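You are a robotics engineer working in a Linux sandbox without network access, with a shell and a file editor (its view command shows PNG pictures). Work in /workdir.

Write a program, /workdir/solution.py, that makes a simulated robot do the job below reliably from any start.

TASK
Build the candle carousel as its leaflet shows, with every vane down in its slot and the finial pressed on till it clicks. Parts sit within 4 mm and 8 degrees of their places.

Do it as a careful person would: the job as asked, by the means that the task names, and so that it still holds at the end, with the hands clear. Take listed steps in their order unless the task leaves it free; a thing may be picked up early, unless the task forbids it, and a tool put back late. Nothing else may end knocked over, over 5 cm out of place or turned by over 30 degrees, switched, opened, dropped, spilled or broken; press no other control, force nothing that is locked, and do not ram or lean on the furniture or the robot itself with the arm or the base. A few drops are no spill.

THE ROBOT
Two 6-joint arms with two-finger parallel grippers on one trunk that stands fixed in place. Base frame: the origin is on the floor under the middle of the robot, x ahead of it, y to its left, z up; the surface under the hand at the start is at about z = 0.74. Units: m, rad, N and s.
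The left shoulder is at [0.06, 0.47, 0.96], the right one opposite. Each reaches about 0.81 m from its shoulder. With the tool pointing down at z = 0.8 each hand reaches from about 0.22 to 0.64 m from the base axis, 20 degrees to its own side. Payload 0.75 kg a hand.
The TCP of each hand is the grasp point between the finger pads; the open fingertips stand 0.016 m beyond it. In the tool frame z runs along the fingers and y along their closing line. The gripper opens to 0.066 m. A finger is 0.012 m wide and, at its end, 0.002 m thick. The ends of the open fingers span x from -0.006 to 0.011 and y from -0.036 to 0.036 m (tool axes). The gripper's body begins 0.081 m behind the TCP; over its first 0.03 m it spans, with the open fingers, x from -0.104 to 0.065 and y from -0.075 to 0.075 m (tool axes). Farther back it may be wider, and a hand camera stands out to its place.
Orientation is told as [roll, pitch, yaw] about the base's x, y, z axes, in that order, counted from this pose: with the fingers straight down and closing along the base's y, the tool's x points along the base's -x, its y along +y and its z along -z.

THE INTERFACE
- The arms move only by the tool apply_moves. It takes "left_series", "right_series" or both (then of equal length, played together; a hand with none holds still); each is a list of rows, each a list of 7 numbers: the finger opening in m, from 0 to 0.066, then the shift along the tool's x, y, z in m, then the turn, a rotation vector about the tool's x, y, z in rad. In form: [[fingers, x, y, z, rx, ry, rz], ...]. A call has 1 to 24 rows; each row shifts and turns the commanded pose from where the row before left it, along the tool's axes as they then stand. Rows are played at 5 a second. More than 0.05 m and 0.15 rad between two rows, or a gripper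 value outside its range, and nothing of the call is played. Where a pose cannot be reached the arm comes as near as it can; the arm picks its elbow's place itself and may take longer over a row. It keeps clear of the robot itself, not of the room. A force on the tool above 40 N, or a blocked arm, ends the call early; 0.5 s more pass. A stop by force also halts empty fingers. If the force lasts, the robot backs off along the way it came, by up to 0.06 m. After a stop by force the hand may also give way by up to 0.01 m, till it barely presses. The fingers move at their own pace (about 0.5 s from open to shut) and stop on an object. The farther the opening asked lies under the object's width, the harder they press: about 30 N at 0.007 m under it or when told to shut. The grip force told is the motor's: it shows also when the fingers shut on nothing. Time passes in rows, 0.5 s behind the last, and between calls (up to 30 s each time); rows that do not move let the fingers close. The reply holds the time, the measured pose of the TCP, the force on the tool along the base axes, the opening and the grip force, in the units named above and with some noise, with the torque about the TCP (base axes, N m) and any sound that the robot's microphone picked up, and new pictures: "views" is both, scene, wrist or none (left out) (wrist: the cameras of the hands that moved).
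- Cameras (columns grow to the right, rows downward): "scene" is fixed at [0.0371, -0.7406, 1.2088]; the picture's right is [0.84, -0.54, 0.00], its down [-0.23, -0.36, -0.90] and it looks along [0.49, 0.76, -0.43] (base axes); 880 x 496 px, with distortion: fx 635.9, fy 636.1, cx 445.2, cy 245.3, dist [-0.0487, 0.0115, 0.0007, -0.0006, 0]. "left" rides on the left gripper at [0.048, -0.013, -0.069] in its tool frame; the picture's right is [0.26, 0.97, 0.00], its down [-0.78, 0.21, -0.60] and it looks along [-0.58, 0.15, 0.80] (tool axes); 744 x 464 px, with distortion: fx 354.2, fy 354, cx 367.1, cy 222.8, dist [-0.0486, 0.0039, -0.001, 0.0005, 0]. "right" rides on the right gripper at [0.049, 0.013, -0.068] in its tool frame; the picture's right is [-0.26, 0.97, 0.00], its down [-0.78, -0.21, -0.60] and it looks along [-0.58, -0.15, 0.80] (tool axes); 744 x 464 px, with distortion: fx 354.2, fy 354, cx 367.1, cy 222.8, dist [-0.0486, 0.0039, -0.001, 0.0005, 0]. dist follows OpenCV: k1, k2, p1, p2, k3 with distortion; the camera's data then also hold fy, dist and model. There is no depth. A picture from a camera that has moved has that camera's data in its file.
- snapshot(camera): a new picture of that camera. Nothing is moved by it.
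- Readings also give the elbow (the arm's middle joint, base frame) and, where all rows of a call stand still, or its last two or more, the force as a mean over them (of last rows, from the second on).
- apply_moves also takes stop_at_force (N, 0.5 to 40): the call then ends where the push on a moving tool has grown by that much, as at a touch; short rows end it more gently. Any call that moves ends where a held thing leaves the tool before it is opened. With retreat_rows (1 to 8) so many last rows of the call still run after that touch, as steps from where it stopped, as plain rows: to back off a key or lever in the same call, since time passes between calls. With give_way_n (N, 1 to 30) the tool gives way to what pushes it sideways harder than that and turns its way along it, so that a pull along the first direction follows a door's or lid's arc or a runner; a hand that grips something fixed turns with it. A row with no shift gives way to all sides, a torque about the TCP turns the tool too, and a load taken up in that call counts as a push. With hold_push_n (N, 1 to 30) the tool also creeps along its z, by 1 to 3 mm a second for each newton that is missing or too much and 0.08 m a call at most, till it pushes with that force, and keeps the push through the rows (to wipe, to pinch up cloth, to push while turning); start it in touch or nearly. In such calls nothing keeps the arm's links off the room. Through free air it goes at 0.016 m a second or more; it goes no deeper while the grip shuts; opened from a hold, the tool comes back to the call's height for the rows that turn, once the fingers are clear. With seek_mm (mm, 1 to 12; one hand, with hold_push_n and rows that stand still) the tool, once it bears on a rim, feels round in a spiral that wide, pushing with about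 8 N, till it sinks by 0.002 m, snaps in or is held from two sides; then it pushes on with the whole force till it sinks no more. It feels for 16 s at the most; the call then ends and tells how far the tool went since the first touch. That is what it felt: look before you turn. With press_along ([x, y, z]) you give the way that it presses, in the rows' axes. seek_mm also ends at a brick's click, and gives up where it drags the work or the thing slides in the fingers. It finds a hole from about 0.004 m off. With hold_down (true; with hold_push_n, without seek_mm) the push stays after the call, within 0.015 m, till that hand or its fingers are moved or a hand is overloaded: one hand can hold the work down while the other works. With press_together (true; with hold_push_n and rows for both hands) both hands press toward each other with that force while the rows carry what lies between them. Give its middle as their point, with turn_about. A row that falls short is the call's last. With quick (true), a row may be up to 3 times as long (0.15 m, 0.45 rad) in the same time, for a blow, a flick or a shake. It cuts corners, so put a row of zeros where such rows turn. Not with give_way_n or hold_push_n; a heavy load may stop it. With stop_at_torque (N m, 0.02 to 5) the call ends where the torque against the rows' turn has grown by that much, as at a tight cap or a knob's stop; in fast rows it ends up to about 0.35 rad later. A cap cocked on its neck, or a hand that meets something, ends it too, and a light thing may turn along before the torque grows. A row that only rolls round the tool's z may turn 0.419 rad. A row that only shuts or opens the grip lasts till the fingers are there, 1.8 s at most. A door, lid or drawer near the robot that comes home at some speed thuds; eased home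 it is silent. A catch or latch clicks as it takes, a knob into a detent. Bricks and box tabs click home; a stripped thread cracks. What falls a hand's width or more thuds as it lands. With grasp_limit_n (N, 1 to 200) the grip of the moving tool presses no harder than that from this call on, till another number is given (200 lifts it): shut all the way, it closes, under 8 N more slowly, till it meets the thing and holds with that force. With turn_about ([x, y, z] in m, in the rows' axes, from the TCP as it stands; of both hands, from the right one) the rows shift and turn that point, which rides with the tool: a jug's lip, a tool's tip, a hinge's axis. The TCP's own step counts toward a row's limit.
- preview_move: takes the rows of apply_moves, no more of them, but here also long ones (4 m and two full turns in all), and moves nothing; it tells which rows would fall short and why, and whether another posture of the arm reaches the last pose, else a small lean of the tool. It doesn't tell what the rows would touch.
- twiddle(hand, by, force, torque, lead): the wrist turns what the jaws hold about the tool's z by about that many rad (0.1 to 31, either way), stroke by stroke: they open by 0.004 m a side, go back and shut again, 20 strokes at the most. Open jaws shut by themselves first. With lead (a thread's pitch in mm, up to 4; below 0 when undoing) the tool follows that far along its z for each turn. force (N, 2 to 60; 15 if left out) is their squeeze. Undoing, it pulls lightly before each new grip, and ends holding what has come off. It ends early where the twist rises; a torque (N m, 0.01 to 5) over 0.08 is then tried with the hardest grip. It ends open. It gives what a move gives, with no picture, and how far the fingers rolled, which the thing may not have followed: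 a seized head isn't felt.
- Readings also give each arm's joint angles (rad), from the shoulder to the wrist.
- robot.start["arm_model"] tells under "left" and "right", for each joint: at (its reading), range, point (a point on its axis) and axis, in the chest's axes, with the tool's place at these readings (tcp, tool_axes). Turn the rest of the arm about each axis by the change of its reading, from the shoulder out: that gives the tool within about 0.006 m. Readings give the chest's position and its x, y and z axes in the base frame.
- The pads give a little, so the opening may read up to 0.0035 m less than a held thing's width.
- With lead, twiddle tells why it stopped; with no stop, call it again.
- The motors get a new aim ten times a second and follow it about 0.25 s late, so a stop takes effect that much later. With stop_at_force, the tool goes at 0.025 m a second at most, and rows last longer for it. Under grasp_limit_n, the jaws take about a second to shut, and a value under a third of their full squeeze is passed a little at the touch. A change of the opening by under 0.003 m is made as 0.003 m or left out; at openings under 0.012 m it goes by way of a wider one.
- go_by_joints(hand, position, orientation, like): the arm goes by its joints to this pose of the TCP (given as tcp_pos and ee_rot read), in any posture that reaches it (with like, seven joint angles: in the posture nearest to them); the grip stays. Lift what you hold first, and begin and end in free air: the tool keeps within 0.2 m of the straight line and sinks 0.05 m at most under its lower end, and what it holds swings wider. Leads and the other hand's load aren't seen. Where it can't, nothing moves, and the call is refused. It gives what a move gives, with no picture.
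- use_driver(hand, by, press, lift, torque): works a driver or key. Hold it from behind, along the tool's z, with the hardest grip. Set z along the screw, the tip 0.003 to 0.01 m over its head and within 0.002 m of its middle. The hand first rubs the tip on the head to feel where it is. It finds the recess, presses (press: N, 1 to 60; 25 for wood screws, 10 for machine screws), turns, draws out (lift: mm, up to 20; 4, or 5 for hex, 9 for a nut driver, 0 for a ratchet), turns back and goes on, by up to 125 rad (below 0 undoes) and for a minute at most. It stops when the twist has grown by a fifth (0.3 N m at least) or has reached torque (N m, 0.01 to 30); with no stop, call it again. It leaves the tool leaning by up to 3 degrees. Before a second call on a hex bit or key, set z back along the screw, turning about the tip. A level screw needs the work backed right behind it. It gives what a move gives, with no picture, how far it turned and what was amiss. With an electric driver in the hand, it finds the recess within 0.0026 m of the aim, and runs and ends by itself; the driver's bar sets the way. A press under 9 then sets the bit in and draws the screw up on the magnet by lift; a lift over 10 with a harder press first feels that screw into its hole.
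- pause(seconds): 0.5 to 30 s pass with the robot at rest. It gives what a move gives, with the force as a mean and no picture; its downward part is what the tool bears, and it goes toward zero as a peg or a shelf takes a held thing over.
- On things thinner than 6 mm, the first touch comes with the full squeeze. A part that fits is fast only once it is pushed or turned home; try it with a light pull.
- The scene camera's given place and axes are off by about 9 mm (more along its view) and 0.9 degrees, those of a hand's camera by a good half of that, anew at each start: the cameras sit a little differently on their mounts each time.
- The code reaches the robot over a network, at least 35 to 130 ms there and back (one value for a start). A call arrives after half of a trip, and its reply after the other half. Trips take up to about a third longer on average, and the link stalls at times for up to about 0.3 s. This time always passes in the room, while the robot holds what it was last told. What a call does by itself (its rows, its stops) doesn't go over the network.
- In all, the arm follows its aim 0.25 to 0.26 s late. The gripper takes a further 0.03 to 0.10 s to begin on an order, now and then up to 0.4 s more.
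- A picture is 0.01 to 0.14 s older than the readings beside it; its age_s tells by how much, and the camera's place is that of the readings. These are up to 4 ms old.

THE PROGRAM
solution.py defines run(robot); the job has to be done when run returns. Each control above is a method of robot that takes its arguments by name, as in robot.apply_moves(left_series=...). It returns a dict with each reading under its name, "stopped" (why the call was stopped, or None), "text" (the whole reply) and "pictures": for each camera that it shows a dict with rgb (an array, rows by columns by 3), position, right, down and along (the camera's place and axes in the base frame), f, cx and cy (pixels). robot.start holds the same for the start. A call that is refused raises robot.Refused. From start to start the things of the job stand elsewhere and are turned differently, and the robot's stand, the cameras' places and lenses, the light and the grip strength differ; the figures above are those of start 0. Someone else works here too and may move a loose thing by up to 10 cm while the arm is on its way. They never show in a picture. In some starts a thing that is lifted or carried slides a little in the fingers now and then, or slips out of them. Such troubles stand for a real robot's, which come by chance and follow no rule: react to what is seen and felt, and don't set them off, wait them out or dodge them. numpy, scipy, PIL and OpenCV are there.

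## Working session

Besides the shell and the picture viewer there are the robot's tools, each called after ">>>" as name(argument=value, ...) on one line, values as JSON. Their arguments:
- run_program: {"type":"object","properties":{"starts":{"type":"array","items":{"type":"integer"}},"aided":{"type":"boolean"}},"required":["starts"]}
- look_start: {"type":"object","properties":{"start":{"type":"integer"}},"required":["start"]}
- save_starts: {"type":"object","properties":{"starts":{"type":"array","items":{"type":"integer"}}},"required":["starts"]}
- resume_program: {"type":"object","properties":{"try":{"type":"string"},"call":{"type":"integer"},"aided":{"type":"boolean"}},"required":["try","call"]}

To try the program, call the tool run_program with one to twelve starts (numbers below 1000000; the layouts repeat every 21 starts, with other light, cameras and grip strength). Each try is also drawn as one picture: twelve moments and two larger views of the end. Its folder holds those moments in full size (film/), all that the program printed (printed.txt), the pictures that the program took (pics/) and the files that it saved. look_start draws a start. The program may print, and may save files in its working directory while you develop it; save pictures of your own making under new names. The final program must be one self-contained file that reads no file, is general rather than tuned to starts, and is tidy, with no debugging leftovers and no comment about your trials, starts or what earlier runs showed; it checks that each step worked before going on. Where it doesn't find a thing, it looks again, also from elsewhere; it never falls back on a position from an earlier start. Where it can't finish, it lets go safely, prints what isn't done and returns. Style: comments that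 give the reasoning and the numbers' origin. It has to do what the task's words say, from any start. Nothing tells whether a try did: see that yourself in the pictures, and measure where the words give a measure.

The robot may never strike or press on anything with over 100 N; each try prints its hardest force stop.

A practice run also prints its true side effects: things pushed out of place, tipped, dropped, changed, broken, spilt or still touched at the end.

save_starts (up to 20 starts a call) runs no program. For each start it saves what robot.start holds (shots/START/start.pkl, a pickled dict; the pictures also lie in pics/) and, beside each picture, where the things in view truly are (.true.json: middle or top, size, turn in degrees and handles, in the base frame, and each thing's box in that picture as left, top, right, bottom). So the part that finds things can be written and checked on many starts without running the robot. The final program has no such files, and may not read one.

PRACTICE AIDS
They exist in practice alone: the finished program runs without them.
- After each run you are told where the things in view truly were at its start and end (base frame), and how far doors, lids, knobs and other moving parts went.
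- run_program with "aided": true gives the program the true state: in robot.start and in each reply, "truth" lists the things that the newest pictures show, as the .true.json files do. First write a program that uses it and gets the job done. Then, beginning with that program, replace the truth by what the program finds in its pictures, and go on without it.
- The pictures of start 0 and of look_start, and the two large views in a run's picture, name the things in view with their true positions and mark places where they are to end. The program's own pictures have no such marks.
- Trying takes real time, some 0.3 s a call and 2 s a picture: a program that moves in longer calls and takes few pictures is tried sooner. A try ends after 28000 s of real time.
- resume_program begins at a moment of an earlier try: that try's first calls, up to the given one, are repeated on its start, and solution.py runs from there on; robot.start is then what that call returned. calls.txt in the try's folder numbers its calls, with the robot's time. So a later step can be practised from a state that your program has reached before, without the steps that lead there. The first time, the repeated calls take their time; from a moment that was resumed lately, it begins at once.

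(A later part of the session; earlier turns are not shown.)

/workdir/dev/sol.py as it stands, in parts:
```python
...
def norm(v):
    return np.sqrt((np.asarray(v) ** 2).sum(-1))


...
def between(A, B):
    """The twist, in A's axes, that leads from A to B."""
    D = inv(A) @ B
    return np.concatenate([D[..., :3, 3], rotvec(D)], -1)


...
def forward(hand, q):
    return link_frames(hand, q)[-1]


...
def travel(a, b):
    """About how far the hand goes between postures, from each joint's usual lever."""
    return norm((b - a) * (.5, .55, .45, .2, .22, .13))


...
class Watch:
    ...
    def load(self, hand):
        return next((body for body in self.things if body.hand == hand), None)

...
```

```bash
cd /workdir; cat dev/harness.py dev/main_solution.py dev/summ.py dev/showm.py; cat src/35_parts.py src/56_kinds.py; ls runs; du -sh runs; df -h . | tail -1
```

```text
"""Development wrapper: logs, checkpoints, stored views."""
import os;os.environ['OMP_NUM_THREADS']=os.environ['OPENBLAS_NUM_THREADS']='1'
import sys,time,pickle,traceback,glob,io
sys.path.insert(0,'/workdir/dev')
import sol
from sol import *
np.set_printoptions(precision=1,suppress=True,linewidth=220)
KNOWN={('kind',n):k for n,k in KINDS.items()};KNOWN.update({('shape',n):k.shape for n,k in KINDS.items()})
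IDS={id(v):k for k,v in KNOWN.items()}
class Rec:
    def __init__(s,robot,n=0): s._r=robot;s.start=robot.start;s.Refused=robot.Refused;s.n=n;s.t=robot.start.get('t',0);s.truth=None
    def __getattr__(s,k):
        def f(**kw):
            s.n+=1;r=getattr(s._r,k)(**kw);s.t=r.get('t',s.t)
            if r.get('truth'): s.truth=r['truth']
            t=r.get('text','');x=[l for l in t.splitlines() if any(w in l.lower() for w in('sound','heard','click','thud','short','left the tool'))]
            if r.get('stopped') or x: log('   !',k,r.get('stopped'),x)
            return r
        return f
class P(pickle.Pickler):
    def persistent_id(s,o): return ('robot',) if isinstance(o,Rec) else IDS.get(id(o))
def dump(o,f):
    with open(f,'wb') as h: P(h).dump(o)
def undump(f,robot=None):
    class U(pickle.Unpickler):
        def persistent_load(s,k): return robot if k==('robot',) else KNOWN[k]
    return U(open(f,'rb')).load()
def _gs(s):
    d={k:v for k,v in s.__dict__.items() if k!='smooth'};d['rgb']=cv2.imencode('.png',d['rgb'])[1];return d
def _ss(s,d):
    s.__dict__.update(d)
    if s.rgb.ndim<3: s.rgb=cv2.imdecode(s.rgb,1)
View.__getstate__=_gs;View.__setstate__=_ss
R=None;LOG=None
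def log(*a,show=False):
    global LOG
    if LOG is None: LOG=open('log.txt','w')
    print('%4d %4.0f'%(R.n,R.t) if R else '',*a,file=LOG,flush=True)
    if show: print('%d %.0f'%(R.n,R.t),*a,flush=True)
def mm(x): return np.r_[x[:3]*1e3,x[3:]/DEG]
def wrapm(cls,name):
    def deco(f):
        orig=getattr(cls,name);setattr(cls,name,lambda self,*a,**k:f(orig,self,*a,**k))
    return deco
STATE={'m':0}
@wrapm(Watch,'measure')
def _(orig,s,views,spreads,hand,*a,**k):
    b0={b:b.T for b in spreads};STATE['m']+=1;nm='m_%04d.pkl'%R.n
    P_=orig(s,views,spreads,hand,*a,**k)
    o=' '.join('%s %.2f/%d %s'%(b.kind.name,b.match,b.points,mm(between(T,b.T))) for b,T in b0.items())
    if len(b0)>1:
        X=[b.pose(s.rig.stances) for b in b0];o=o[:0]+' '.join('%s %.2f/%d d%.1f'%(b.kind.name,b.match,b.points,norm(between(T,b.T)[:3])*1e3) for b,T in b0.items())+' rel %s'%mm(between(X[1],X[0]))
    st=[mm(between(x.T,T))[:3] for x,T in P_.items() if isinstance(x,Stance) and x is not s.arms[hand].stance]
    log('   fit',hand[0],len(views),o,*st)
    dump((views,list(spreads),s.things,{x:T for x,T in P_.items() if isinstance(x,Stance)},b0,spreads),nm);return P_
@wrapm(Rig,'settle')
def _(orig,s,hand,goal,point,*a,**k):
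    n=R.n;r=orig(s,hand,goal,point,*a,**k);log('   settle',hand[0],R.n-n,'%.2f'%(r*1e3),(apply(s.tool(hand),point)-apply(goal,point))*1e3);return r
@wrapm(Rig,'sink')
def _(orig,s,hand,point,depth,**k):
    p=apply(s.tool(hand),point);orig(s,hand,point,depth,**k);log('   sink %.1f'%(depth*1e3),(apply(s.tool(hand),point)-p)*1e3,'F',np.array(s.reply[hand+'_ft_force']))
@wrapm(Rig,'straight')
def _(orig,s,hand,goal,*a,**k):
    orig(s,hand,goal,*a,**k);log('   straight',hand[0],(s.tool(hand)-goal)[:3,3]*1e3,'F',np.array(s.reply[hand+'_ft_force']),'o %.1f'%(s.reply[hand+'_opening']*1e3))
@wrapm(Rig,'fingers')
def _(orig,s,hand,o,**k):
    r=orig(s,hand,o,**k);log('   fingers',hand[0],'%.1f->%.1f'%(o*1e3,r*1e3),s.reply[hand+'_grasp_force']);return r
@wrapm(Hands,'pick')
def _(orig,s,part,hand,grip,T):
    log(' pick',part.kind.name,hand,part.T[:3,3]*1e3,'up',part.T[2,:3],'w %.1f cost %.1f tilt %.0f skew %.0f'%(grip.width[0]*1e3,grip.cost[0],np.arccos(-T[2,2])/DEG,norm(between(grip.G[0],grip.open_at[0])[3:])/DEG),'at',apply(grip.G[0],PADS)*1e3);return orig(s,part,hand,grip,T)
@wrapm(Hands,'hand_over')
def _(orig,s,part,T,held,taken):
    checkpoint(s);log(' handover',part.hand,T[:3,3]*1e3,'w %.1f'%(taken.width[0]*1e3),'at',apply(taken.G[0],PADS)*1e3);return orig(s,part,T,held,taken)
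@wrapm(Mounting,'run')
def _(orig,s):
    checkpoint(s.job);log(' mount',s.part.kind.name,s.hand,s.seat[:3,3]*1e3,'tilt %.0f'%(np.arccos(-s.tool_at(0)[2,2])/DEG));return orig(s)
@wrapm(Job,'confirm')
def _(orig,s,step,part,*a):
    seats=s.free_seats(step);r=orig(s,step,part,*a);T=inv(s.support(step).T)@part.T;log(' mounted' if r else ' NOT mounted',part.kind.name,mm(between(step.nearest(seats,T),T)),'%.2f'%part.match);return r
@wrapm(Job,'recover')
def _(orig,s,t):
    log(traceback.format_exc(limit=-3).replace('/workdir/dev/','')[-420:] if 0 else '',' TROUBLE',t,[f.name for f in traceback.extract_tb(t.__traceback__) if f.name not in('_','<lambda>')][1:]);checkpoint(s,'tr');STATE['t']=STATE.get('t',0)+1
    if STATE['t']>STATE.get('most',99): raise RuntimeError('enough')
    import contextlib
    with contextlib.redirect_stdout(io.StringIO()): return orig(s,t)
@wrapm(Hands,'put_down')
def _(orig,s,part):
    log(' put down',part.kind.name,part.hand);return orig(s,part)
@wrapm(Watch,'forget')
def _(orig,s,b):
    orig(s,b);log(' forget',b.kind.name,s.lost[-1].middle*1e3)
@wrapm(Job,'bring')
def _(orig,s,*a):
    checkpoint(s);return orig(s,*a)
@wrapm(Watch,'detect')
def _(orig,s,views,P_,least):
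    dump((views,s.things,P_,least),'d_%04d.pkl'%R.n);n=len(s.things);orig(s,views,P_,least);log(' detect',len(views),' '.join('%s %.2f'%(b.kind.name[:4],b.match)+(' %s up %.2f'%(b.T[:3,3]*1e3,b.T[2,2]) if n else '') for b in s.things[n:]),'missing',s.missing())
@wrapm(Rig,'press')
def _(orig,s,hand,goal,point,F):
    orig(s,hand,goal,point,F);log('   press',F,'F',np.array(s.reply[hand+'_ft_force']),(s.tool(hand)-goal)[:3,3]*1e3,'snaps',s.snaps)
@wrapm(Job,'inspect')
def _(orig,s):
    checkpoint(s);log(' inspect');return orig(s)
Rig.snaps=0
MOVES=[]
@wrapm(Rig,'follow')
def _(orig,s,paths,**k):
    pre={h:(s.arms[h].stance.q.copy(),s.arms[h].aim.copy(),{w:v.copy() for w,v in s.arms[h].learnt.items()},s.arms[h].aims(p-s.arms[h].offsets)) for h,p in paths.items()}
    orig(s,paths,**k)
    for h,p in paths.items():
        a=s.arms[h];q0,a0,L,(aims,way)=pre[h]
        MOVES.append(dict(n=R.n,h=h,q0=q0,a0=a0,L=L,aims=np.array(aims),way=way,path=p-a.offsets,q=a.stance.q,aim=a.aim,learn=k.get('learn',True),grip=a.grip))
def checkpoint(job,name='ck'):
    rp=job.rig.reply;job.rig.reply={k:v for k,v in rp.items() if k!='pictures' and k not in HANDS and k!='scene'};dump(job,name+'_%04d.pkl'%R.n);job.rig.reply=rp
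def start(robot):
    """-> job, resumed"""
    global R
    if robot.start.get('t',0)>1:
        run,n=open('/workdir/resume.txt').read().split();R=Rec(robot,int(n));job=undump('/workdir/runs/%s/ck_%04d.pkl'%(run,int(n)),R)
        log('resume; tcp diff',[(np.array(robot.start[h+'_tcp_pos'])-job.rig.reply[h+'_tcp_pos'])*1e3 for h in HANDS] if 'left_tcp_pos' in robot.start else '-');return job,True
    R=Rec(robot);return Job(R),False
def guarded(f):
    t=time.process_time()
    try: f()
    except Exception as e: log(traceback.format_exc(limit=-4));log('FAILED',repr(e),show=True)
    pickle.dump(MOVES,open('moves.pkl','wb'));log('cpu %.0f'%(time.process_time()-t),show=True)
import sys;sys.path.insert(0,'/workdir/dev')
from harness import *
def run(robot):
    job,resumed=start(robot);STATE['most']=8;STATE['quiet']=True
    def f():
        if not resumed: job.survey()
        job.build();job.finish()
    guarded(f)
    log('mounted',len(job.mounted)-1,'troubles',STATE.get('t',0),show=True)
import sys,glob,re
for d in sorted(glob.glob('/workdir/runs/%s*'%sys.argv[1]),key=lambda d:int(d.split('start')[1])):
    if len(sys.argv)>2 and d.split('start')[1] not in sys.argv[2:]: continue
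    print('==',d.split('/')[-1]);run='';last=None
    for l in open(d+'/log.txt'):
        w=l.split()
        if len(w)<3: continue
        if w[2]=='mounted': run+=w[3][:2]+' '
        elif w[2]=='handover': run+='H'
        elif w[2] in('TROUBLE','NOT','FAILED','!','put') or w[2]=='detect' and int(w[0])>45:
            t=re.sub(r'\s+',' ',' '.join(w[2:])).replace('TROUBLE the','T').replace("'",'').replace('bring, ','')[:120]
            if t!=last or run: print(' ',run,w[0],t)
            run='';last=t
    print(' ',run)
from harness import *
from tools import overlay,sheet
def loadm(run,n): return undump('/workdir/runs/%s/m_%04d.pkl'%(run,n))
if __name__=='__main__':
    run=sys.argv[1];ims=[];lab=[];full='f' in sys.argv
    for n in [int(a) for a in sys.argv[2:] if a.isdigit()]:
        views,bodies,things,T,b0,sp=loadm(run,n)
        if len(bodies)>1:
            P=[b.pose(views[0].stances) for b in bodies];print(n,mm(between(P[1],P[0])))
        for v in views:
            b=bodies[0];c=v.project(apply(b.pose(v.stances),np.array([[0,0,0.]])))[0].astype(int);c=np.clip(c,(150,110),(594,354))
            ims.append(overlay(v,bodies,T,1 if full else 2.3,box=[0,0,744,464] if full else [c[0]-150,c[1]-110,c[0]+150,c[1]+110],gain=1.4));lab.append('%d %s'%(n,v.hand))
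    sheet(ims,2,labels=lab)
# ---------------------------------------------------------------------------------------------
# The kit and the gripper, in millimetres as measured in calibrated pictures. A part's z axis
# points up when it is mounted, and its origin is the middle of the face that it rests on then.
# ---------------------------------------------------------------------------------------------

def peg(radius, foot, top, at=(0, 0, 0), colour=CREAM):
    return Turned(colour, [(0, foot), (radius, foot), (radius, top - 2.1), (radius - 1.35, top), (0, top)], at, 1.2)


def slot_rim(T):
    return apply(T, np.array([[-4.9, -2.3, 0], [4.9, -2.3, 0], [4.9, 2.3, 0], [-4.9, 2.3, 0]]))


POST_PLACES = circle(82, 16, n=2, start=90 * DEG)
CUP_PLACES = circle(84, 18, n=4, start=45 * DEG)
TREE_PLACES = circle(36, 5, n=3)
SLOT_PLACES = turn(2, np.arange(6) * 60 * DEG) @ shift([17, 0, 22])

BASE = Shape(
    Turned(WALNUT, [(0, 0), (105.9, 0), (105.9, 12), (101.9, 16), (0, 16)], step=2),
    Turned(BRASS, [(0, 16), (8, 16), (8, 19), (0, 19)]), peg(2.8, 19, 42, colour=STEEL),
    *[peg(4.05, 16, 32, (x, y, 0)) for x, y, _ in POST_PLACES],
    *[Turned(BRASS, [(0, 16), (15, 16), (15, 18), (9.6, 18), (9.6, 30), (6.7, 30), (6.7, 18)], (x, y, 0))
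      for x, y, _ in CUP_PLACES])
PLATTER = Shape(
    Turned(WHITE, [(3, 5), (3, 0), (54, 0), (54, 5), (0, 5)]),
    Turned(ORANGE, [(0, 5), (9, 5), (9, 33.3), (4, 39.4), (0, 39.4)]),
    Turned(STEEL, [(0, 39.4), (3, 39.4), (3, 162), (1, 165), (0, 165)]),
    *[peg(2.95, 5, 15.2, (x, y, 0)) for x, y, _ in TREE_PLACES])
TREE = Shape(
    Turned(ORANGE, [(3.2, 8), (3.2, 0), (8.4, 0), (8.4, 12), (0, 12)]),
    Turned(GREEN, [(0, 12), (13, 12), (13, 20.8), (7.5, 27.9), (10.4, 27.9), (5, 39.9), (7.4, 39.9), (.6, 56), (0, 56)]))
POST = Shape(Turned(ORANGE, [
    (4.3, 10), (4.3, 0), (12, 0), (12, 17), (7, 23.7), (9.4, 33.3), (7.5, 49.6), (7.5, 99.8), (9.5, 110), (7, 117),
    (10, 121), (10, 125), (3.9, 125), (3.9, 137.1), (1.9, 140), (0, 140)]))
BEAM = Shape(
    Solid(WALNUT, box((-11, 11), (-95, 95), (0, 10))),
    *[Hole(WALNUT, circle(4.6, 10, (0, y))) for y in (-82, 0, 82)],
    *[Hole(WALNUT, circle(4.6, 0, (0, y))[::-1], -EZ) for y in (-82, 0, 82)])
TAPER = Shape(Turned(RED, [(0, 0), (6.4, 0), (6.4, 64), (2, 72), (0, 72)]))
HUB = Shape(
    Solid(RED, np.vstack([circle(31.2, z, n=6, start=30 * DEG) for z in (0, 22)])), peg(3, 22, 30),
    *[Hole(RED, slot_rim(T)) for T in SLOT_PLACES])
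BLADE = shift([0, 0, 11.9]) @ turn(0, 28 * DEG)
BLADE_OUTLINE = np.array([(11.2, 4.9), (71, 18.2), (75.6, 16.8), (85, 5.8), (86.7, 2)])
VANE = Shape(
    Solid(CREAM, box((-4.5, 13.7), (-3.1, 3.1), (0, 17.7))),
    Solid(CREAM, np.vstack([box((-4.65, 4.65), (-2.05, 2.05), (0, -11.5)), box((-3.5, 3.5), (-1, 1), (-13.1,))])),
    Solid(CREAM, apply(BLADE, np.vstack([box((x,), (-w, w), (-1.1, 1.1)) for x, w in BLADE_OUTLINE]))))
FINIAL = Shape(Turned(BRASS, [
    (3.3, 8), (3.3, 0), (7.1, 0), (7.1, 9), (5.2, 20), (9.1, 25.5), (9.1, 34.4), (3.3, 39.4), (.4, 48.2), (0, 48.2)],
    step=1.2))
VANE_RACK = Shape(Solid(ORANGE, box((-12, 12), (-90, 90), (0, 16)), 2))
TAPER_RACK = Shape(Solid(ORANGE, box((-15, 15), (-95, 95), (0, 14)), 2))

# One finger when shut. Its inner face leans away from the tip by 0.1 mm for each mm.
FINGER_TIP = box((-2, 8), (0, 1.5), (16,))
FINGER_MIDDLE = box((-19, 16.9), (4.7, 22.1), (-30,))
FINGER_ROOT = np.vstack([box((-28, 30), (6, 29), (-52,)), box((-23, 23), (5, 30), (-74,))])
FINGERS = [Shape(Solid(BLACK, np.vstack([FINGER_TIP, FINGER_MIDDLE]) * [1, side, 1]),
                 Solid(BLACK, np.vstack([FINGER_MIDDLE, FINGER_ROOT]) * [1, side, 1], 3)) for side in (1, -1)]
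# Rail, motor, bracket, its case, wrist; the hand camera comes last, as it doesn't hide its own view.
PALM_BOXES = [((-39, 26), (-77, 77), (-100, -72)), ((-42, 20), (-46, 46), (-138, -100)),
              ((-70, -42), (-24, 24), (-138, -114)), ((-118, -70), (-26, 26), (-139, -92)),
              ((-27, 27), (-27, 27), (-228, -138)), ((26, 66), (-30, 30), (-94, -64))]
PALM = Shape(*[Solid(BLACK, box(*b), 4) for b in PALM_BOXES], feelers=512)
# Upper arm and forearm, in the frames after the second and third joint.
LINKS = {1: Shape(Solid(BLACK, box((-25, 80), (-45, 45), (170, 325)), 8), feelers=128),
         2: Shape(Solid(BLACK, box((-25, 25), (-35, 35), (-25, 290)), 8), feelers=128)}


def finger_poses(T, opening):
    return [(finger, T @ shift(np.multiply.outer(opening, side / 2 * EY))) for finger, side in zip(FINGERS, (1, -1))]
def turned(height, axis, *degrees, x=0.):
    """Turns about an axis through a point at that height (mm) in a part."""
    centre = shift([x * MM, 0, height * MM])
    return list(centre @ turn(axis, np.array(degrees) * DEG) @ inv(centre))


# A vane may lie rolled any way round its blade, and with either end first.
VANE_LIKES = [flip @ roll for flip in turned(11.9, 2, 0, 180, x=41) for roll in turned(11.9, 0, *range(0, 360, 30))][1:]
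KINDS = {kind.name: kind for kind in (
    Kind('base', BASE, 1, 2, turned(0, 2, 90), fixed=True),
    Kind('post', POST, 2, 0, turned(70, 0, 180)),
    Kind('taper', TAPER, 4, 0, turned(36, 0, 180)),
    Kind('taper rack', TAPER_RACK, 1, 2, fixed=True),
    Kind('vane rack', VANE_RACK, 2, 2, fixed=True),
    Kind('platter', PLATTER, 1, 3, turned(0, 2, 30, 60, 90)),
    Kind('hub', HUB, 1, 6, turned(11, 2, 30) + turned(11, 0, 180)),
    Kind('beam', BEAM, 1, 2, turned(5, 1, 90)),
    Kind('tree', TREE, 3, 0, turned(28, 0, 180)),
    Kind('finial', FINIAL, 1, 0, turned(22, 0, 180)),
    Kind('vane', VANE, 6, 1, VANE_LIKES))}
003_start0
004_start0
004_start1
004_start2
004_start3
005_start2
006_start2
006_start7
006_start9
007_start10
007_start2
008_start0
008_start1
008_start10
008_start11
008_start2
008_start3
008_start4
008_start5
008_start6
008_start7
008_start8
008_start9
009_start1
009_start11
010_start0
010_start1
011_start2
011_start6
012_start2
013_start2
014_start2
015_start2
016_start2
017_start2
018_start2
019_start2
020_start2
021_start2
022_start0
022_start1
022_start2
022_start3
022_start4
022_start5
022_start6
022_start7
022_start8
022_start9
023_start3
3.5G	runs
/dev/vda        252G  5.0G   77G   7% /
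```

```bash
cd /workdir; python dev/summ.py 022 | cut -c1-170 | head -150
```

```text
== 022_start0
   138 ! apply_moves None ["right hand out of reach, approached as far as the arm can: row 12 (row 12: the arm would meet the r
   138 FAILED Trouble("right hand out of reach, approached as far as the arm can: row 12 (row 12: the arm would meet the robots
  0 
== 022_start1
   188 detect 74 missing [finial]
  pl  249 T tree is not where it was [pick]
   264 detect 7 tree 0.72 [608. 183. 740.5] up 1.00 missing [finial]
   308 detect 23 missing [finial]
   450 detect 77 fini 0.86 [235.8 372.4 754.1] up 0.09 missing []
   456 T tree is not where it was [pick]
   476 detect 7 tree 0.85 [431.7 -39.9 748.5] up 1.00 missing []
  tr tr Htr po po be ta  836 NOT mounted taper [ 0.1 0.5 4.8 -0.1 -0.1 0. ] 0.96
   836 T taper does not sit in its place [run]
  ta ta ta H 1119 T platter is not to be seen clearly [run, enter, look]
   1374 T hub does not go on [run, enter]
   1381 T platter is not to be seen clearly [run, approach, look]
  HH 1436 T platter is not to be seen clearly [run, approach, look]
   1436 FAILED RuntimeError(enough)
  11 
== 022_start2
  pl tr tr tr po po be  368 T taper does not go on [run, enter]
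  HHta ta ta ta hu va  1634 T vane does not go on [run, enter]
  H 1637 ! apply_moves stopped in row 24 (left hand): the arm was blocked (hand on something outside); the commanded pose is now 
   1637 TROUBLE stopped in row 24 (left hand): the arm was blocked (hand on something outside); the commanded pose is now the me
  H 1658 Tre is no clear way for the right arm [run, approach, go]
   1667 T vane has slid in the fingers [run, approach]
   1667 FAILED RuntimeError(enough)
  13 
== 022_start3
   46 T platter is not where it was [pick]
   67 detect 9 plat 0.90 [ 559.8 -265.1 749.3] up 1.00 missing []
  pl tr tr tr po po  282 T beam is not where it was [pick]
   301 detect 7 beam 0.82 [276.7 -19.9 747.5] up 1.00 missing []
  be ta ta ta ta hu Hva va va  797 ! apply_moves None ["right hand out of reach, approached as far as the arm can: row 5 (row 5: the arm would meet the rob
   797 TROUBLE right hand out of reach, approached as far as the arm can: row 5 (row 5: the arm would meet the robots body; sho
   802 ! apply_moves None ["right hand out of reach, approached as far as the arm can: row 8 (row 8: the arm would meet the rob
   802 TROUBLE right hand out of reach, approached as far as the arm can: row 8 (row 8: the arm would meet the robots body; sho
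   808 ! apply_moves None ["right hand out of reach, approached as far as the arm can: row 7 (row 7: the arm would meet the rob
   808 TROUBLE right hand out of reach, approached as far as the arm can: row 7 (row 7: the arm would meet the robots body; sho
   815 T vane is not where it was [pick]
   834 detect 8 vane 0.86 [272.2 254.6 752.2] up 0.01 missing []
  H 863 T vane does not lie in the hand as expected [hand_over, track]
  H 909 NOT mounted vane [ 0.5 1. 0.9 3.8 2.7 -0.7] 0.47
   909 T vane does not sit in its place [run]
  va HH 952 ! apply_moves stopped in row 10 (right hand): the held thing left the tool; the commanded pose is now the measured one [
   952 TROUBLE stopped in row 10 (right hand): the held thing left the tool; the commanded pose is now the measured one [hand_o
   952 FAILED RuntimeError(enough)
  16 
== 022_start4
  pl tr tr tr po po be ta ta ta ta hu H 640 T fingers did not get the vane [hand_over, shut_on]
   647 T vane has slid in the fingers [run, approach]
  H 667 T vane does not lie in the hand as expected [hand_over, track]
  Hva va va HHva Hva  1070 ! apply_moves None [left hand out of reach, approached as far as the arm can: row 4 (row 4: joint 2 at its end (1 is at 
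   1070 TROUBLE left hand out of reach, approached as far as the arm can: row 4 (row 4: joint 2 at its end (1 is at the shoulder
   1074 T vane is not where it was [pick]
   1098 detect 10 vane 0.93 [504.6 169.3 749.9] up 0.01 missing []
  va H 1237 T finial does not lie in the hand as expected [run, press_home, look, track]
  H 1246 T finial does not lie in the hand as expected [hand_over, track]
  H 1254 T finial does not lie in the hand as expected [hand_over, track]
  H 1262 T finial does not lie in the hand as expected [hand_over, track]
   1262 FAILED RuntimeError(enough)
  18 
== 022_start5
   106 ! apply_moves None ["left hand out of reach, approached as far as the arm can: row 8 (row 8: the arm would meet the robo
   106 FAILED Trouble("left hand out of reach, approached as far as the arm can: row 8 (row 8: the arm would meet the robots bo
  0 
== 022_start6
  pl tr tr tr po po be ta ta ta ta hu va va va va Hva HH 1001 NOT mounted vane [ 1.4 0.3 1.3 0.6 -1.2 3. ] 0.41
   1001 T vane does not sit in its place [run]
  va  1018 T finial is not where it was [pick]
   1034 detect 7 fini 0.88 [500.5 419.6 753.4] up 0.11 missing []
  H 1044 Tre is no clear way for the left arm [hand_over, go]
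  H 1101 ! apply_moves None [heard: snap]
  fi 19 
== 022_start7
   42 FAILED IndexError(index 2 is out of bounds for axis 0 with size 0)
  0 
== 022_start8
  pl tr tr  283 T fingers did not get the tree [pick, shut_on]
   303 detect 8 tree 0.93 [660.5 83.6 754.6] up -0.12 missing []
   322 T fingers did not get the tree [pick, shut_on]
   339 detect 7 tree 0.96 [682.7 96.9 757.3] up -0.27 missing []
   360 T fingers did not get the tree [pick, shut_on]
   374 detect 6 tree 0.91 [712. 93.9 757.1] up -0.27 missing []
   385 TROUBLE no tree can be taken to its place [bring]
   446 FAILED RuntimeError(enough)
  3 
== 022_start9
   180 detect 73 missing [vane]
  pl tr tr tr po po be ta ta ta ta hu H 650 T fingers did not get the vane [hand_over, shut_on]
  H 706 NOT mounted vane [ 0.4 -0.4 1.1 -7.2 2.1 -0.2] 0.73
   706 T vane does not sit in its place [run]
  va  740 detect 13 missing [vane]
   784 detect 32 missing [vane]
   939 detect 94 missing [vane]
  va va  1090 ! apply_moves None ["right hand out of reach, approached as far as the arm can: row 12 (row 12: the arm would meet the r
   1090 TROUBLE right hand out of reach, approached as far as the arm can: row 12 (row 12: the arm would meet the robots body; s
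   1105 T fingers did not get the vane [pick, shut_on]
   1126 detect 9 missing [vane]
   1162 detect 24 vane 0.78 [407.2 348.3 749. ] up -0.00 missing [vane]
   1301 detect 80 missing [vane]
  HH 1355 T vane has slid in the fingers [run, approach]
  va  1381 ! apply_moves None ["left hand out of reach, approached as far as the arm can: row 5 (row 5: the arm would meet the robo
   1381 TROUBLE left hand out of reach, approached as far as the arm can: row 5 (row 5: the arm would meet the robots body; shor
   1387 ! apply_moves None ["left hand out of reach, approached as far as the arm can: row 11 (row 11: the arm would meet the ro
   1387 TROUBLE left hand out of reach, approached as far as the arm can: row 11 (row 11: the arm would meet the robots body; sh
   1394 ! apply_moves None ["left hand out of reach, approached as far as the arm can: row 2 (row 2: the arm would meet the robo
   1394 TROUBLE left hand out of reach, approached as far as the arm can: row 2 (row 2: the arm would meet the robots body; shor
   1400 ! apply_moves None ["right hand out of reach, approached as far as the arm can: row 12 (row 12: the arm would meet the r
   1400 TROUBLE right hand out of reach, approached as far as the arm can: row 12 (row 12: the arm would meet the robots body; s
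   1400 FAILED RuntimeError(enough)
  16 
```

```bash
cd /workdir; cat src/50_fit.py src/57_around.py
```

```text
# ---------------------------------------------------------------------------------------------
# Fitting known shapes to the edges in pictures
# ---------------------------------------------------------------------------------------------

class Body:
    """A shape and its pose: in the room, or in the tool frame of the hand that holds it."""

    def __init__(self, shape, T, hand=None, kind=None):
        self.shape, self.T, self.hand, self.kind = shape, T, hand, kind
        self.match = self.merit = self.points = 0.

    @property
    def middle(self):
        return apply(self.T, self.shape.middle)

    def pose(self, stances):
        return self.T if self.hand is None else stances[self.hand].T @ self.T


def sample(image, uv):
    """Bilinear values of an image at any array of pixel positions."""
    flat = uv.reshape(-1, 2).astype(np.float32)
    rows = np.concatenate([flat, np.zeros((-len(flat) % 1024 or 1024 * (not len(flat)), 2), np.float32)])
    values = cv2.remap(image, rows.reshape(-1, 1024, 2), None, cv2.INTER_LINEAR, borderMode=cv2.BORDER_REPLICATE)
    return values.reshape((-1,) + image.shape[2:])[:len(flat)].reshape(uv.shape[:-1] + image.shape[2:])


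def unhidden(P, eye, placed):
    """Which points the eye sees past the placed shapes, given as (shape, pose, margin)."""
    seen = np.ones(len(P), bool)
    if len(P):
        rays = P - eye
        towards = unit(rays.mean(0))
        cone, depth = angle_between(rays, towards).max(), norm(rays).max()
        for shape, T, margin in placed:
            middle = apply(T, shape.middle) - eye
            radius = shape.radius + max(margin, 0)
            if norm(middle) > radius and (norm(middle) - radius > depth or
                                          angle_between(middle, towards) > cone + np.arcsin(radius / norm(middle))):
                continue
            back = inv(T)
            seen[seen] = ~shape.hides(apply(back, P[seen]), apply(back, eye), margin)
    return seen


class Outline:
    """The edges of a placed shape that a view shows, as points with their normals in the picture."""

    def __init__(self, view, camera, shape, T, screens=(), spacing=3.):
        eye = camera[:3, 3]
        P, along, out, colour, border = shape.outline(apply(inv(T), eye))
        to_camera = inv(camera) @ T
        C = apply(to_camera, P)
        uv = view.pixels(C)
        run = view.pixels(apply(to_camera, P + .1 * MM * along)) - uv
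        normal = unit(run[:, ::-1] * [1, -1])
        normal *= np.sign(((view.pixels(apply(to_camera, P + .1 * MM * out)) - uv) * normal).sum(1) + 1e-12)[:, None]
        # Points lie about 1.5 mm apart on the shape; thin them out to the spacing in pixels.
        share = np.minimum(15 * norm(run) / spacing, 1) * view.contains(uv, 4) * (C[:, 2] > .01)
        keep = np.nonzero(np.diff(np.floor(np.cumsum(np.r_[.5, share]))) > 0)[0]
        keep = keep[unhidden(apply(T, P[keep]), eye, [(shape, T, -.12 * MM)])]
        self.in_picture = len(keep)
        keep = keep[unhidden(apply(T, P[keep]), eye, screens)]
        self.P, self.uv, self.normal = P[keep], uv[keep], normal[keep]
        self.colour, self.border = colour[keep].astype(int), border[keep]

    def search(self, view, reach):
        """The three most likely edges across each point, within so many pixels."""
        s = np.arange(-2 * reach - 4, 2 * reach + 5) / 2
        line = self.uv[:, None] + s[:, None] * self.normal[:, None]
        side = self.normal[:, None, ::-1] * [1, -1]
        profile = np.mean([sample(view.smooth, line + k * side) for k in (-1, 0, 1)], 0)
        slope = norm(profile[:, 4:-2] - profile[:, 2:-4])
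        before, peak, after = slope[:, :-2], slope[:, 1:-1], slope[:, 2:]
        weight = ((peak >= before) & (peak > after)) * np.maximum(peak - 2.5, 0) / (peak + 10)
        place = s[4:-4] + .25 * (after - before) / np.maximum(2 * peak - before - after, 1e-3)
        # A border has the shape's colour on its inner side, and mostly another one outside.
        alike = likeness(profile, self.colour[:, None])
        inside, outside = alike[:, :-8], alike[:, 8:]
        weight *= np.where(self.border[:, None], (.15 + .85 * inside) * (1 - .5 * outside),
                           .05 + .45 * np.maximum(inside, outside))
        best = np.argsort(-weight, 1)[:, :3]
        self.offsets, self.weights = np.take_along_axis(place, best, 1), np.take_along_axis(weight, best, 1)


def fit(views, spreads, scenery=(), reach=6, anchor=None, riders=()):
    """Move bodies onto their edges in the views.

    `spreads` tells for each body how far off it may be, along and about its own axes (or gives
    the covariance). `riders` are pairs of a further body and the one that it helps to place;
    those in `scenery` only hide things. The arms are allowed the calibration's rest, except for
    the stance `anchor`: the result then holds for that arm as it stands. Each body gets `points`,
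    the number of border points looked for, `match`, the share of them found, and `merit`, which
    also counts inner edges. Gives the fitted poses of bodies and stances."""
    leaders = {body: body for body in spreads} | dict(riders)
    bodies = list(leaders)
    stances = list(dict.fromkeys(v.stances[h] for v in views for h in [v.hand] + [b.hand for b in bodies] if h))
    slot = {item: slice(6 * k, 6 * k + 6) for k, item in enumerate([*spreads, *stances])}
    pairs = list(itertools.product(views, bodies))
    # Between the two arms more is left than between two stances of one.
    rests = [Calibration.REST * (1 if anchor is None else 0 if s is anchor else 1.5 if s.hand == anchor.hand else 5)
             for s in stances]
    # Blur and glare make a thing look a little fatter or thinner; that is one more unknown for each view.
    spread = np.concatenate([np.zeros(6 * len(spreads))] + rests + [np.full(len(pairs), .25)]) + 1e-7
    x, prior = np.zeros(len(spread)), np.diag(spread ** -2)
    for body, given in spreads.items():
        prior[slot[body], slot[body]] = np.linalg.inv(np.diag(given ** 2 + 1e-14) if given.ndim == 1 else given)

    def poses():
        moves = twist(x[:6 * len(slot)].reshape(-1, 6))
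        T = {item: item.T @ move for item, move in zip(slot, moves)}
        return T | {rider: T[leader] @ inv(leader.T) @ rider.T for rider, leader in riders}

    def placed(view, body, T):
        if body.hand is None:
            return T.get(body, body.T)
        holder = view.stances[body.hand]
        return T.get(holder, holder.T) @ T.get(body, body.T)

    rounds = [(r, (r / 1.5, r / 2, r / 3)) for r in (reach, reach // 2) if r > 4 + 2 * (r < reach)]
    rounds += [(4, (2.5, 1.8, 1.3)), (2, (1., .8, .7, .7))]
    for reach, widths in rounds:
        T, outlines = poses(), []
        for view, body in pairs:
            screens = view.grippers() + [(b.shape, placed(view, b, T), .4 * MM)
                                         for b in dict.fromkeys(bodies + list(scenery)) if b is not body]
            outline = Outline(view, T[view.stances[view.hand]] @ view.eyes[view.hand], body.shape,
                              placed(view, body, T), screens)
            outline.search(view, reach)
            outlines.append(outline)
        for width in widths:
            T, H, g = poses(), prior, prior @ x
            for k, ((view, body), outline) in enumerate(zip(pairs, outlines), 6 * len(slot)):
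                if not len(outline.P):
                    continue
                own = view.stances[view.hand]
                camera, at = T[own] @ view.eyes[view.hand], placed(view, body, T)
                P = apply(at, outline.P)
                C = apply(inv(camera), P)
                moved = ((view.pixels(C) - outline.uv) * outline.normal).sum(1) + x[k] * outline.border
                miss = moved[:, None] - outline.offsets
                likely = outline.weights * np.exp(-.5 * (miss / width) ** 2)
                outline.found = (outline.weights * (abs(miss) < 1.2)).max(1)
                share = likely / (likely.sum(1, keepdims=True) + .06)
                weight = share.sum(1)
                miss = (share * miss).sum(1) / np.maximum(weight, 1e-9)
                pull = np.stack([((view.pixels(C + 1e-6 * e) - view.pixels(C)) * outline.normal).sum(1)
                                 for e in np.eye(3)], 1) * 1e6 @ camera[:3, :3].T
                J = np.zeros((len(P), len(x)))
                J[:, k] = outline.border
                movers = [(leaders[body], placed(view, leaders[body], T), 1), (own, T[own], -1)]
                if body.hand:
                    movers.append((view.stances[body.hand], T[view.stances[body.hand]], 1))
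                for item, F, sign in movers:
                    J[:, slot[item]] += sign * np.c_[pull @ F[:3, :3], cross(P - F[:3, 3], pull) @ F[:3, :3]]
                weighted = J.T * weight / width ** 2
                H, g = H + weighted @ J, g + weighted @ miss
            x -= np.linalg.solve(H, g)
    T = poses()
    for body in bodies:
        found, border = np.hstack([np.zeros((2, 0))] + [[np.minimum(o.found / .22, 1), o.border]
                                                        for (_, b), o in zip(pairs, outlines) if b is body and len(o.P)])
        body.points, body.match = border.sum(), found @ border / max(border.sum(), 1)
        body.merit = body.match + .15 * np.log(1 + found.sum())
    for body in spreads:
        body.T = T[body]
    return T
# ---------------------------------------------------------------------------------------------
# What stands around the kit
# ---------------------------------------------------------------------------------------------

def block(x, y, z, T=np.eye(4)):
    """A box that is only there to be kept clear of (metres)."""
    return Body(Shape(Solid(WHITE, box(x, y, z) / MM, 50)), T)


def find_mat(views, base):
    """The blue rectangle on which the base stands: the pose of its top's middle, and half its sides."""
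    xs, ys = np.arange(-.5, .5, 4 * MM), np.arange(-.7, .7, 4 * MM)
    P = base.T[:3, 3] + np.c_[(*grid(xs, ys), np.zeros(len(xs) * len(ys)))]
    blue, seen = np.zeros(len(P)), np.zeros(len(P))
    for view in views:
        uv = view.project(P)
        inside = view.contains(uv)
        colours = COLOUR_TABLE[colour_index(sample(view.smooth, uv[inside]))] / 255
        blue[inside] += colours[:, BLUE]
        seen[inside] += 1 - colours[:, BLACK]
    on_mat = (blue > .5 * seen + .3) | (norm(P - base.T[:3, 3]) < .13)
    patches = ndimage.label(ndimage.binary_opening(on_mat.reshape(len(xs), -1), np.ones((5, 5))))[0]
    P = P[patches.ravel() == patches[len(xs) // 2, len(ys) // 2]]
    # The base stands square on the mat.
    T = pose(turn(2, wrap(heading(base.T[:3, 0]), np.pi)), base.T[:3, 3])
    low, high = np.percentile(apply(inv(T), P), (1, 99), axis=0)
    return T @ shift((low + high) / 2), *(high - low)[:2] / 1.96


def find_boards(cloud, table):
    """Flat things that lean on the table (the leaflets), as slabs round their features."""
    cloud, found = cloud[(abs(cloud[:, 2] - table - .17) < .15) & (norm(cloud[:, :2]) < 1.15)], []
    while len(cloud) > 15:
        a = DICE.choice(cloud, 4000)
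        b, c = cloud[cKDTree(cloud).query(a, min(len(cloud), 120))[1][np.arange(len(a)), DICE.integers(
            1, min(len(cloud), 120), (2, len(a)))]]
        normals = unit(cross(b - a, c - a))
        near = (abs(cloud @ normals.T - (a * normals).sum(1)) < 2 * MM) & (abs(abs(normals[:, 2]) - .45) < .35)
        near &= cdist(cloud, a) < .3
        on = near[:, near.sum(0).argmax()]
        if on.sum() < 15:
            break
        for _ in range(4):
            middle = cloud[on].mean(0)
            out = np.linalg.svd(cloud[on] - middle, full_matrices=False)[2][2]
            on = (abs((cloud - middle) @ out) < 2.5 * MM) & (norm(cloud - middle) < .3)
        out *= np.sign(out[2])
        side = unit(cross(EZ, out))
        T = pose(np.c_[side, cross(out, side), out], middle)
        P = apply(inv(T), cloud)
        low, high = np.percentile(P[on], (2, 98), axis=0)
        if out[2] < .8 and (high - low)[:2].min() > .05:
            # The print ends some 4 cm inside a board's edges.
            found.append(block((low[0] - .04, high[0] + .04), ((table - middle[2]) / T[2, 1], high[1] + .04), (-.01, 0), T))
        cloud = cloud[(abs(P[:, 2]) > .02) | (norm(P) > .3)]
    return found


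def surroundings(mat, deep, wide, cloud):
    """What is known to be solid besides the kit, and where other things may lie unseen."""
    # The mat is 8 mm thick. The arms stand on a plate that ends 0.14 m ahead and 0.1 m above the table.
    # Mat and table count as 1 mm lower than they are, since a fingertip may brush them.
    solid = [block((-deep, deep), (-wide, wide), (-.02, -1 * MM), mat), block((-1, 1), (-1, 1), (-.2, -9 * MM), mat),
             block((-.3, .14), (-.7, .7), (.5, .85))]
    solid += [block((-.1, .13), (y - .08, y + .08), (.8, 1.03)) for _, y, _ in SHOULDER.values()]
    # Cups, cloths and the like begin about 4 cm from the mat's sides and are up to 8 cm high.
    doubtful = [block((-deep, .6), (side * (wide + .04), side), (-.02, .075), mat) for side in (1, -1)]
    doubtful.append(block((deep + .09, .6), (-1, 1), (-.02, .075), mat))
    # The robot may refuse to come within 4 cm of its plate, since it goes by its own readings.
    doubtful.append(block((-.3, .18), (-.7, .7), (.8, .885)))
    return solid + find_boards(cloud, mat[2, 3] - 8 * MM), doubtful
```

```bash
cd /workdir; cat > dev/t_miss.py <<'E'
from harness import *
import pickle
for s in (1,3,4,6,9,8):
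    M=pickle.load(open('/workdir/runs/022_start%d/moves.pkl'%s,'rb'))
    M=[m for m in M if m['learn']]
    E=np.array([between(forward(m['h'],m['path'][-1]),forward(m['h'],m['q'])) for m in M])
    p=norm(E[:,:3])*1e3;r=norm(E[:,3:])*1e3
    big=np.array([travel(m['q0'],m['path'][-1])>.02 for m in M])
    print(s,len(M),'big pos',np.percentile(p[big],(50,90,97,99,100)),'rot',np.percentile(r[big],(50,90,97,99,100)),'| small',np.percentile(p[~big],(50,90,97,99,100)),np.percentile(r[~big],(50,90,97,99,100)))
    print('   n>6mm',[(m['n'],m['h'][0],int(a)) for m,a,b in zip(M,p,big) if a>6][:30])
E
./py dev/t_miss.py; sed -n '/ 2[5-8][0-9] /p' runs/022_start8/log.txt | cut -c1-190 | head -40
```

```text
1 696 big pos [ 1.7  3.3  4.5  7.5 10.5] rot [ 5.5  9.5 13.1 21.7 25.4] | small [ 1.7  3.3  5.   6.9 14.5] [ 5.5  9.9 13.3 17.5 23.2]
   n>6mm [(208, 'r', 6), (222, 'r', 6), (855, 'l', 7), (856, 'l', 13), (857, 'l', 10), (858, 'l', 14), (859, 'l', 7), (1127, 'l', 8), (1377, 'l', 10), (1414, 'l', 8), (1418, 'l', 8), (1421, 'l', 7)]
3 404 big pos [2.1 3.4 4.2 4.7 9.1] rot [ 5.6  9.  10.8 12.4 14.9] | small [ 1.4  4.3  7.2  8.9 12.8] [ 5.2 10.8 15.  18.5 25.8]
   n>6mm [(88, 'r', 7), (257, 'r', 6), (324, 'l', 8), (326, 'l', 12), (329, 'l', 7), (340, 'l', 6), (347, 'l', 12), (349, 'l', 8), (350, 'l', 7), (359, 'l', 6), (360, 'l', 8), (363, 'l', 7), (918, 'l', 9)]
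4 577 big pos [ 2.1  6.4  8.   9.7 17.4] rot [ 6.3 21.6 32.6 39.8 41.4] | small [ 2.2  6.1 10.3 12.1 24.2] [ 8.1 24.7 32.3 39.7 53.3]
   n>6mm [(304, 'l', 6), (306, 'l', 10), (458, 'r', 6), (587, 'r', 7), (591, 'r', 6), (599, 'r', 11), (614, 'r', 7), (632, 'r', 13), (642, 'r', 6), (648, 'r', 6), (656, 'r', 17), (657, 'r', 7), (686, 'r', 6), (705, 'r', 6), (773, 'r', 11), (779, 'r', 11), (783, 'r', 14), (786, 'r', 10), (804, 'r', 6), (822, 'r', 6), (826, 'r', 6), (850, 'r', 7), (873, 'r', 7), (896, 'r', 7), (897, 'r', 6), (898, 'r', 11), (899, 'r', 12), (900, 'r', 11), (915, 'r', 13), (920, 'r', 9)]
6 503 big pos [1.5 2.7 3.5 4.7 5.6] rot [ 5.   8.3  9.7 11.7 13. ] | small [0.8 2.1 3.  4.4 5.2] [ 4.   7.2  9.8 11.1 14.2]
   n>6mm []
9 569 big pos [ 1.8  3.2  4.2  6.5 11.4] rot [ 5.5 10.1 14.4 16.9 27.6] | small [ 1.4  4.   7.   9.6 10.3] [ 5.4 10.9 16.  23.5 25. ]
   n>6mm [(51, 'r', 8), (118, 'l', 6), (426, 'l', 6), (442, 'l', 6), (642, 'r', 11), (643, 'r', 10), (644, 'r', 9), (645, 'r', 9), (646, 'r', 9), (647, 'r', 9), (954, 'l', 7), (967, 'l', 6), (973, 'l', 7), (1223, 'l', 6), (1228, 'l', 6)]
8 198 big pos [12.5 23.3 27.2 29.  32.7] rot [38.  52.4 58.5 61.3 70.9] | small [ 7.3 12.9 17.1 20.4 21.7] [ 40.6  51.3  63.3  94.1 113.6]
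   n>6mm [(116, 'l', 11), (117, 'l', 9), (118, 'l', 11), (119, 'l', 8), (120, 'l', 8), (125, 'l', 11), (130, 'l', 13), (132, 'l', 19), (133, 'l', 21), (135, 'l', 14), (137, 'l', 12), (139, 'l', 8), (141, 'l', 13), (143, 'l', 12), (145, 'l', 12), (148, 'l', 11), (149, 'l', 21), (150, 'l', 22), (152, 'l', 16), (154, 'l', 14), (156, 'l', 16), (158, 'l', 9), (160, 'l', 8), (162, 'l', 8), (165, 'l', 7), (166, 'l', 11), (168, 'l', 13), (169, 'l', 13), (170, 'l', 13), (171, 'l', 12)]
  98  250    sink 9.7 [ -2.   -2.5 -11.5] F [-1.  -0.7 -1.6]
 100  250    fit r 2 tree 0.86/251 d0.5 platter 0.85/469 d0.9 rel [-18.4 -31.1   7.1   0.7   0.3  34.5] [-0.8 -0.9  0.6]
 101  253    straight r [1.  0.5 1.1] F [ 9.   7.5 -2.1] o 24.4
 103  253    fit r 2 tree 0.87/223 d0.1 platter 0.84/469 d0.5 rel [-18.6 -31.6   5.1  -1.    0.1  28. ] [-0.4 -0.8  0.8]
 104  255    fingers r 33.6->33.3 0.0
 105  258    straight r [1.2 0.4 1.7] F [10.3  6.1 -3. ] o 33.3
 107  258    fit r 2 platter 0.88/480 [ 1.4  0.   0.3 -0.3  0.1  0. ] [ 0.1 -1.   0.3]
 107  258    fit r 2 tree 0.95/261 d0.9 platter 0.87/482 d0.2 rel [-18.8 -31.5   5.    0.1   0.2  30. ] [ 0.  -1.2  0.2]
 107  258    fit r 2 tree 0.95/263 d0.0 platter 0.86/481 d0.0 rel [-18.8 -31.4   5.    0.1   0.3  30. ] [ 0.  -1.1  0.2]
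 107  258  mounted tree [-0.8  0.2  0.   0.2  0.2 -0. ] 0.95
 107  258  pick tree left [ 259.5 -164.4  747.7] up [-0.  0.  1.] w 26.0 cost 1.2 tilt 38 skew 0 at [-1.2  0.  18.1]
 110  269    fingers l 34.0->34.0 0.0
 113  275    fit l 1 tree 0.78/104 [-0.7  0.1  1.1  0.5 -0.7  0. ]
 113  275    fit l 1 tree 0.83/110 [ 0.   0.2 -0.1 -0.  -0.   0. ]
 115  277    fit l 2 tree 0.86/259 [ 0.6  0.8 -1.2 -0.1  0.5  0. ] [-0.  -0.1 -0.1]
 115  277    fit l 1 tree 0.91/153 [ 0.   0.  -0.   0.   0.1 -0. ]
 116  280    straight l [ 1.8 -2.9 10.4] F [ 2.1 -2.6  2. ] o 34.0
 251  733    fit l 2 tree 0.90/245 d0.1 platter 0.67/664 d0.2 rel [ 33.7  -0.1  19.3   2.1  -1.7 133.1] [-1.4  0.1  1.5]
 252  738    sink 10.1 [ -2.6   3.2 -13.7] F [ 2.3 -0.6 -2.2]
 254  738    fit l 2 tree 0.89/242 d0.1 platter 0.74/602 d0.2 rel [ 37.4  -2.1   5.6  -0.   -1.6 133.2] [-1.5  0.3  1.6]
 255  742    straight l [-0.  -1.5  1.3] F [  8.  -10.8   0.8] o 24.1
 257  742    fit l 2 tree 0.90/246 d0.1 platter 0.71/582 d0.5 rel [ 35.4   1.5   5.8  -1.4  -2.5 128.2] [-1.3  0.3  1.3]
 258  743    fingers l 33.3->32.9 0.1
 259  746    straight l [ -7.9   7.2 -11.4] F [-3.9  3.9 -1.2] o 32.9
 261  746    fit l 2 platter 0.73/575 [ 0.3 -0.4 -0.  -0.2  0.2 -0.3] [-1.5  0.8  2.1]
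 261  746    fit l 2 platter 0.65/573 [-0.1  0.  -0.1  0.  -0.   0.1] [0.  1.  1.2]
 261  746    fit l 2 platter 0.63/626 [-0.2  0.1 -0.3  0.  -0.1 -0.3] [0.1 0.9 1.2]
 261  746    fit l 2 platter 0.61/645 [-0.1  0.1 -0.2 -0.  -0.1 -2. ] [0.  0.9 1.2]
 261  746    fit l 2 platter 0.62/632 [-0.1  0.2 -0.2 -0.  -0.1  3.2] [0.1 0.9 1.3]
 261  746    fit l 2 platter 0.68/619 [-0.   0.2 -0.2 -0.  -0.1  4.2] [0.  0.7 1. ]
 261  746    fit l 2 platter 0.62/617 [ 0.  -0.  -0.1 -0.1 -0.  -1.3] [-0.1  1.4  1.4]
 261  746    fit l 2 platter 0.64/600 [ 0.1  0.2 -0.3 -0.1 -0.1  2.2] [0.1 1.  1.2]
 261  746    fit l 2 platter 0.63/611 [ 0.1  0.1 -0.2 -0.1 -0.   1.9] [0.1 0.9 1.3]
 261  746    fit l 2 tree 0.88/250 d1.0 platter 0.73/578 d0.1 rel [ 35.6   1.2   5.4   0.2  -0.1 128. ] [-1.6  1.1  2.2]
 261  746    fit l 2 tree 0.89/261 d0.1 platter 0.73/577 d0.1 rel [ 35.6   1.    5.4   0.    0.1 127.9] [-1.5  1.   2.1]
 261  746  mounted tree [ 1.  -0.3  0.4  0.1  0.   0.4] 0.89
 261  746  pick tree left [655.1  77.5 754. ] up [-0.  -1.  -0.1] w 16.8 cost 4.0 tilt 41 skew 0 at [1.3 0.  3.8]
 264  756    fingers l 24.8->25.2 0.1
 267  766    fit l 1 tree 0.96/118 [ 0.3 -0.2 -0.4  0.1 -0.1 -0. ]
 267  766    fit l 1 tree 0.95/122 [-0.  0.  0.  0. -0. -0.]
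```

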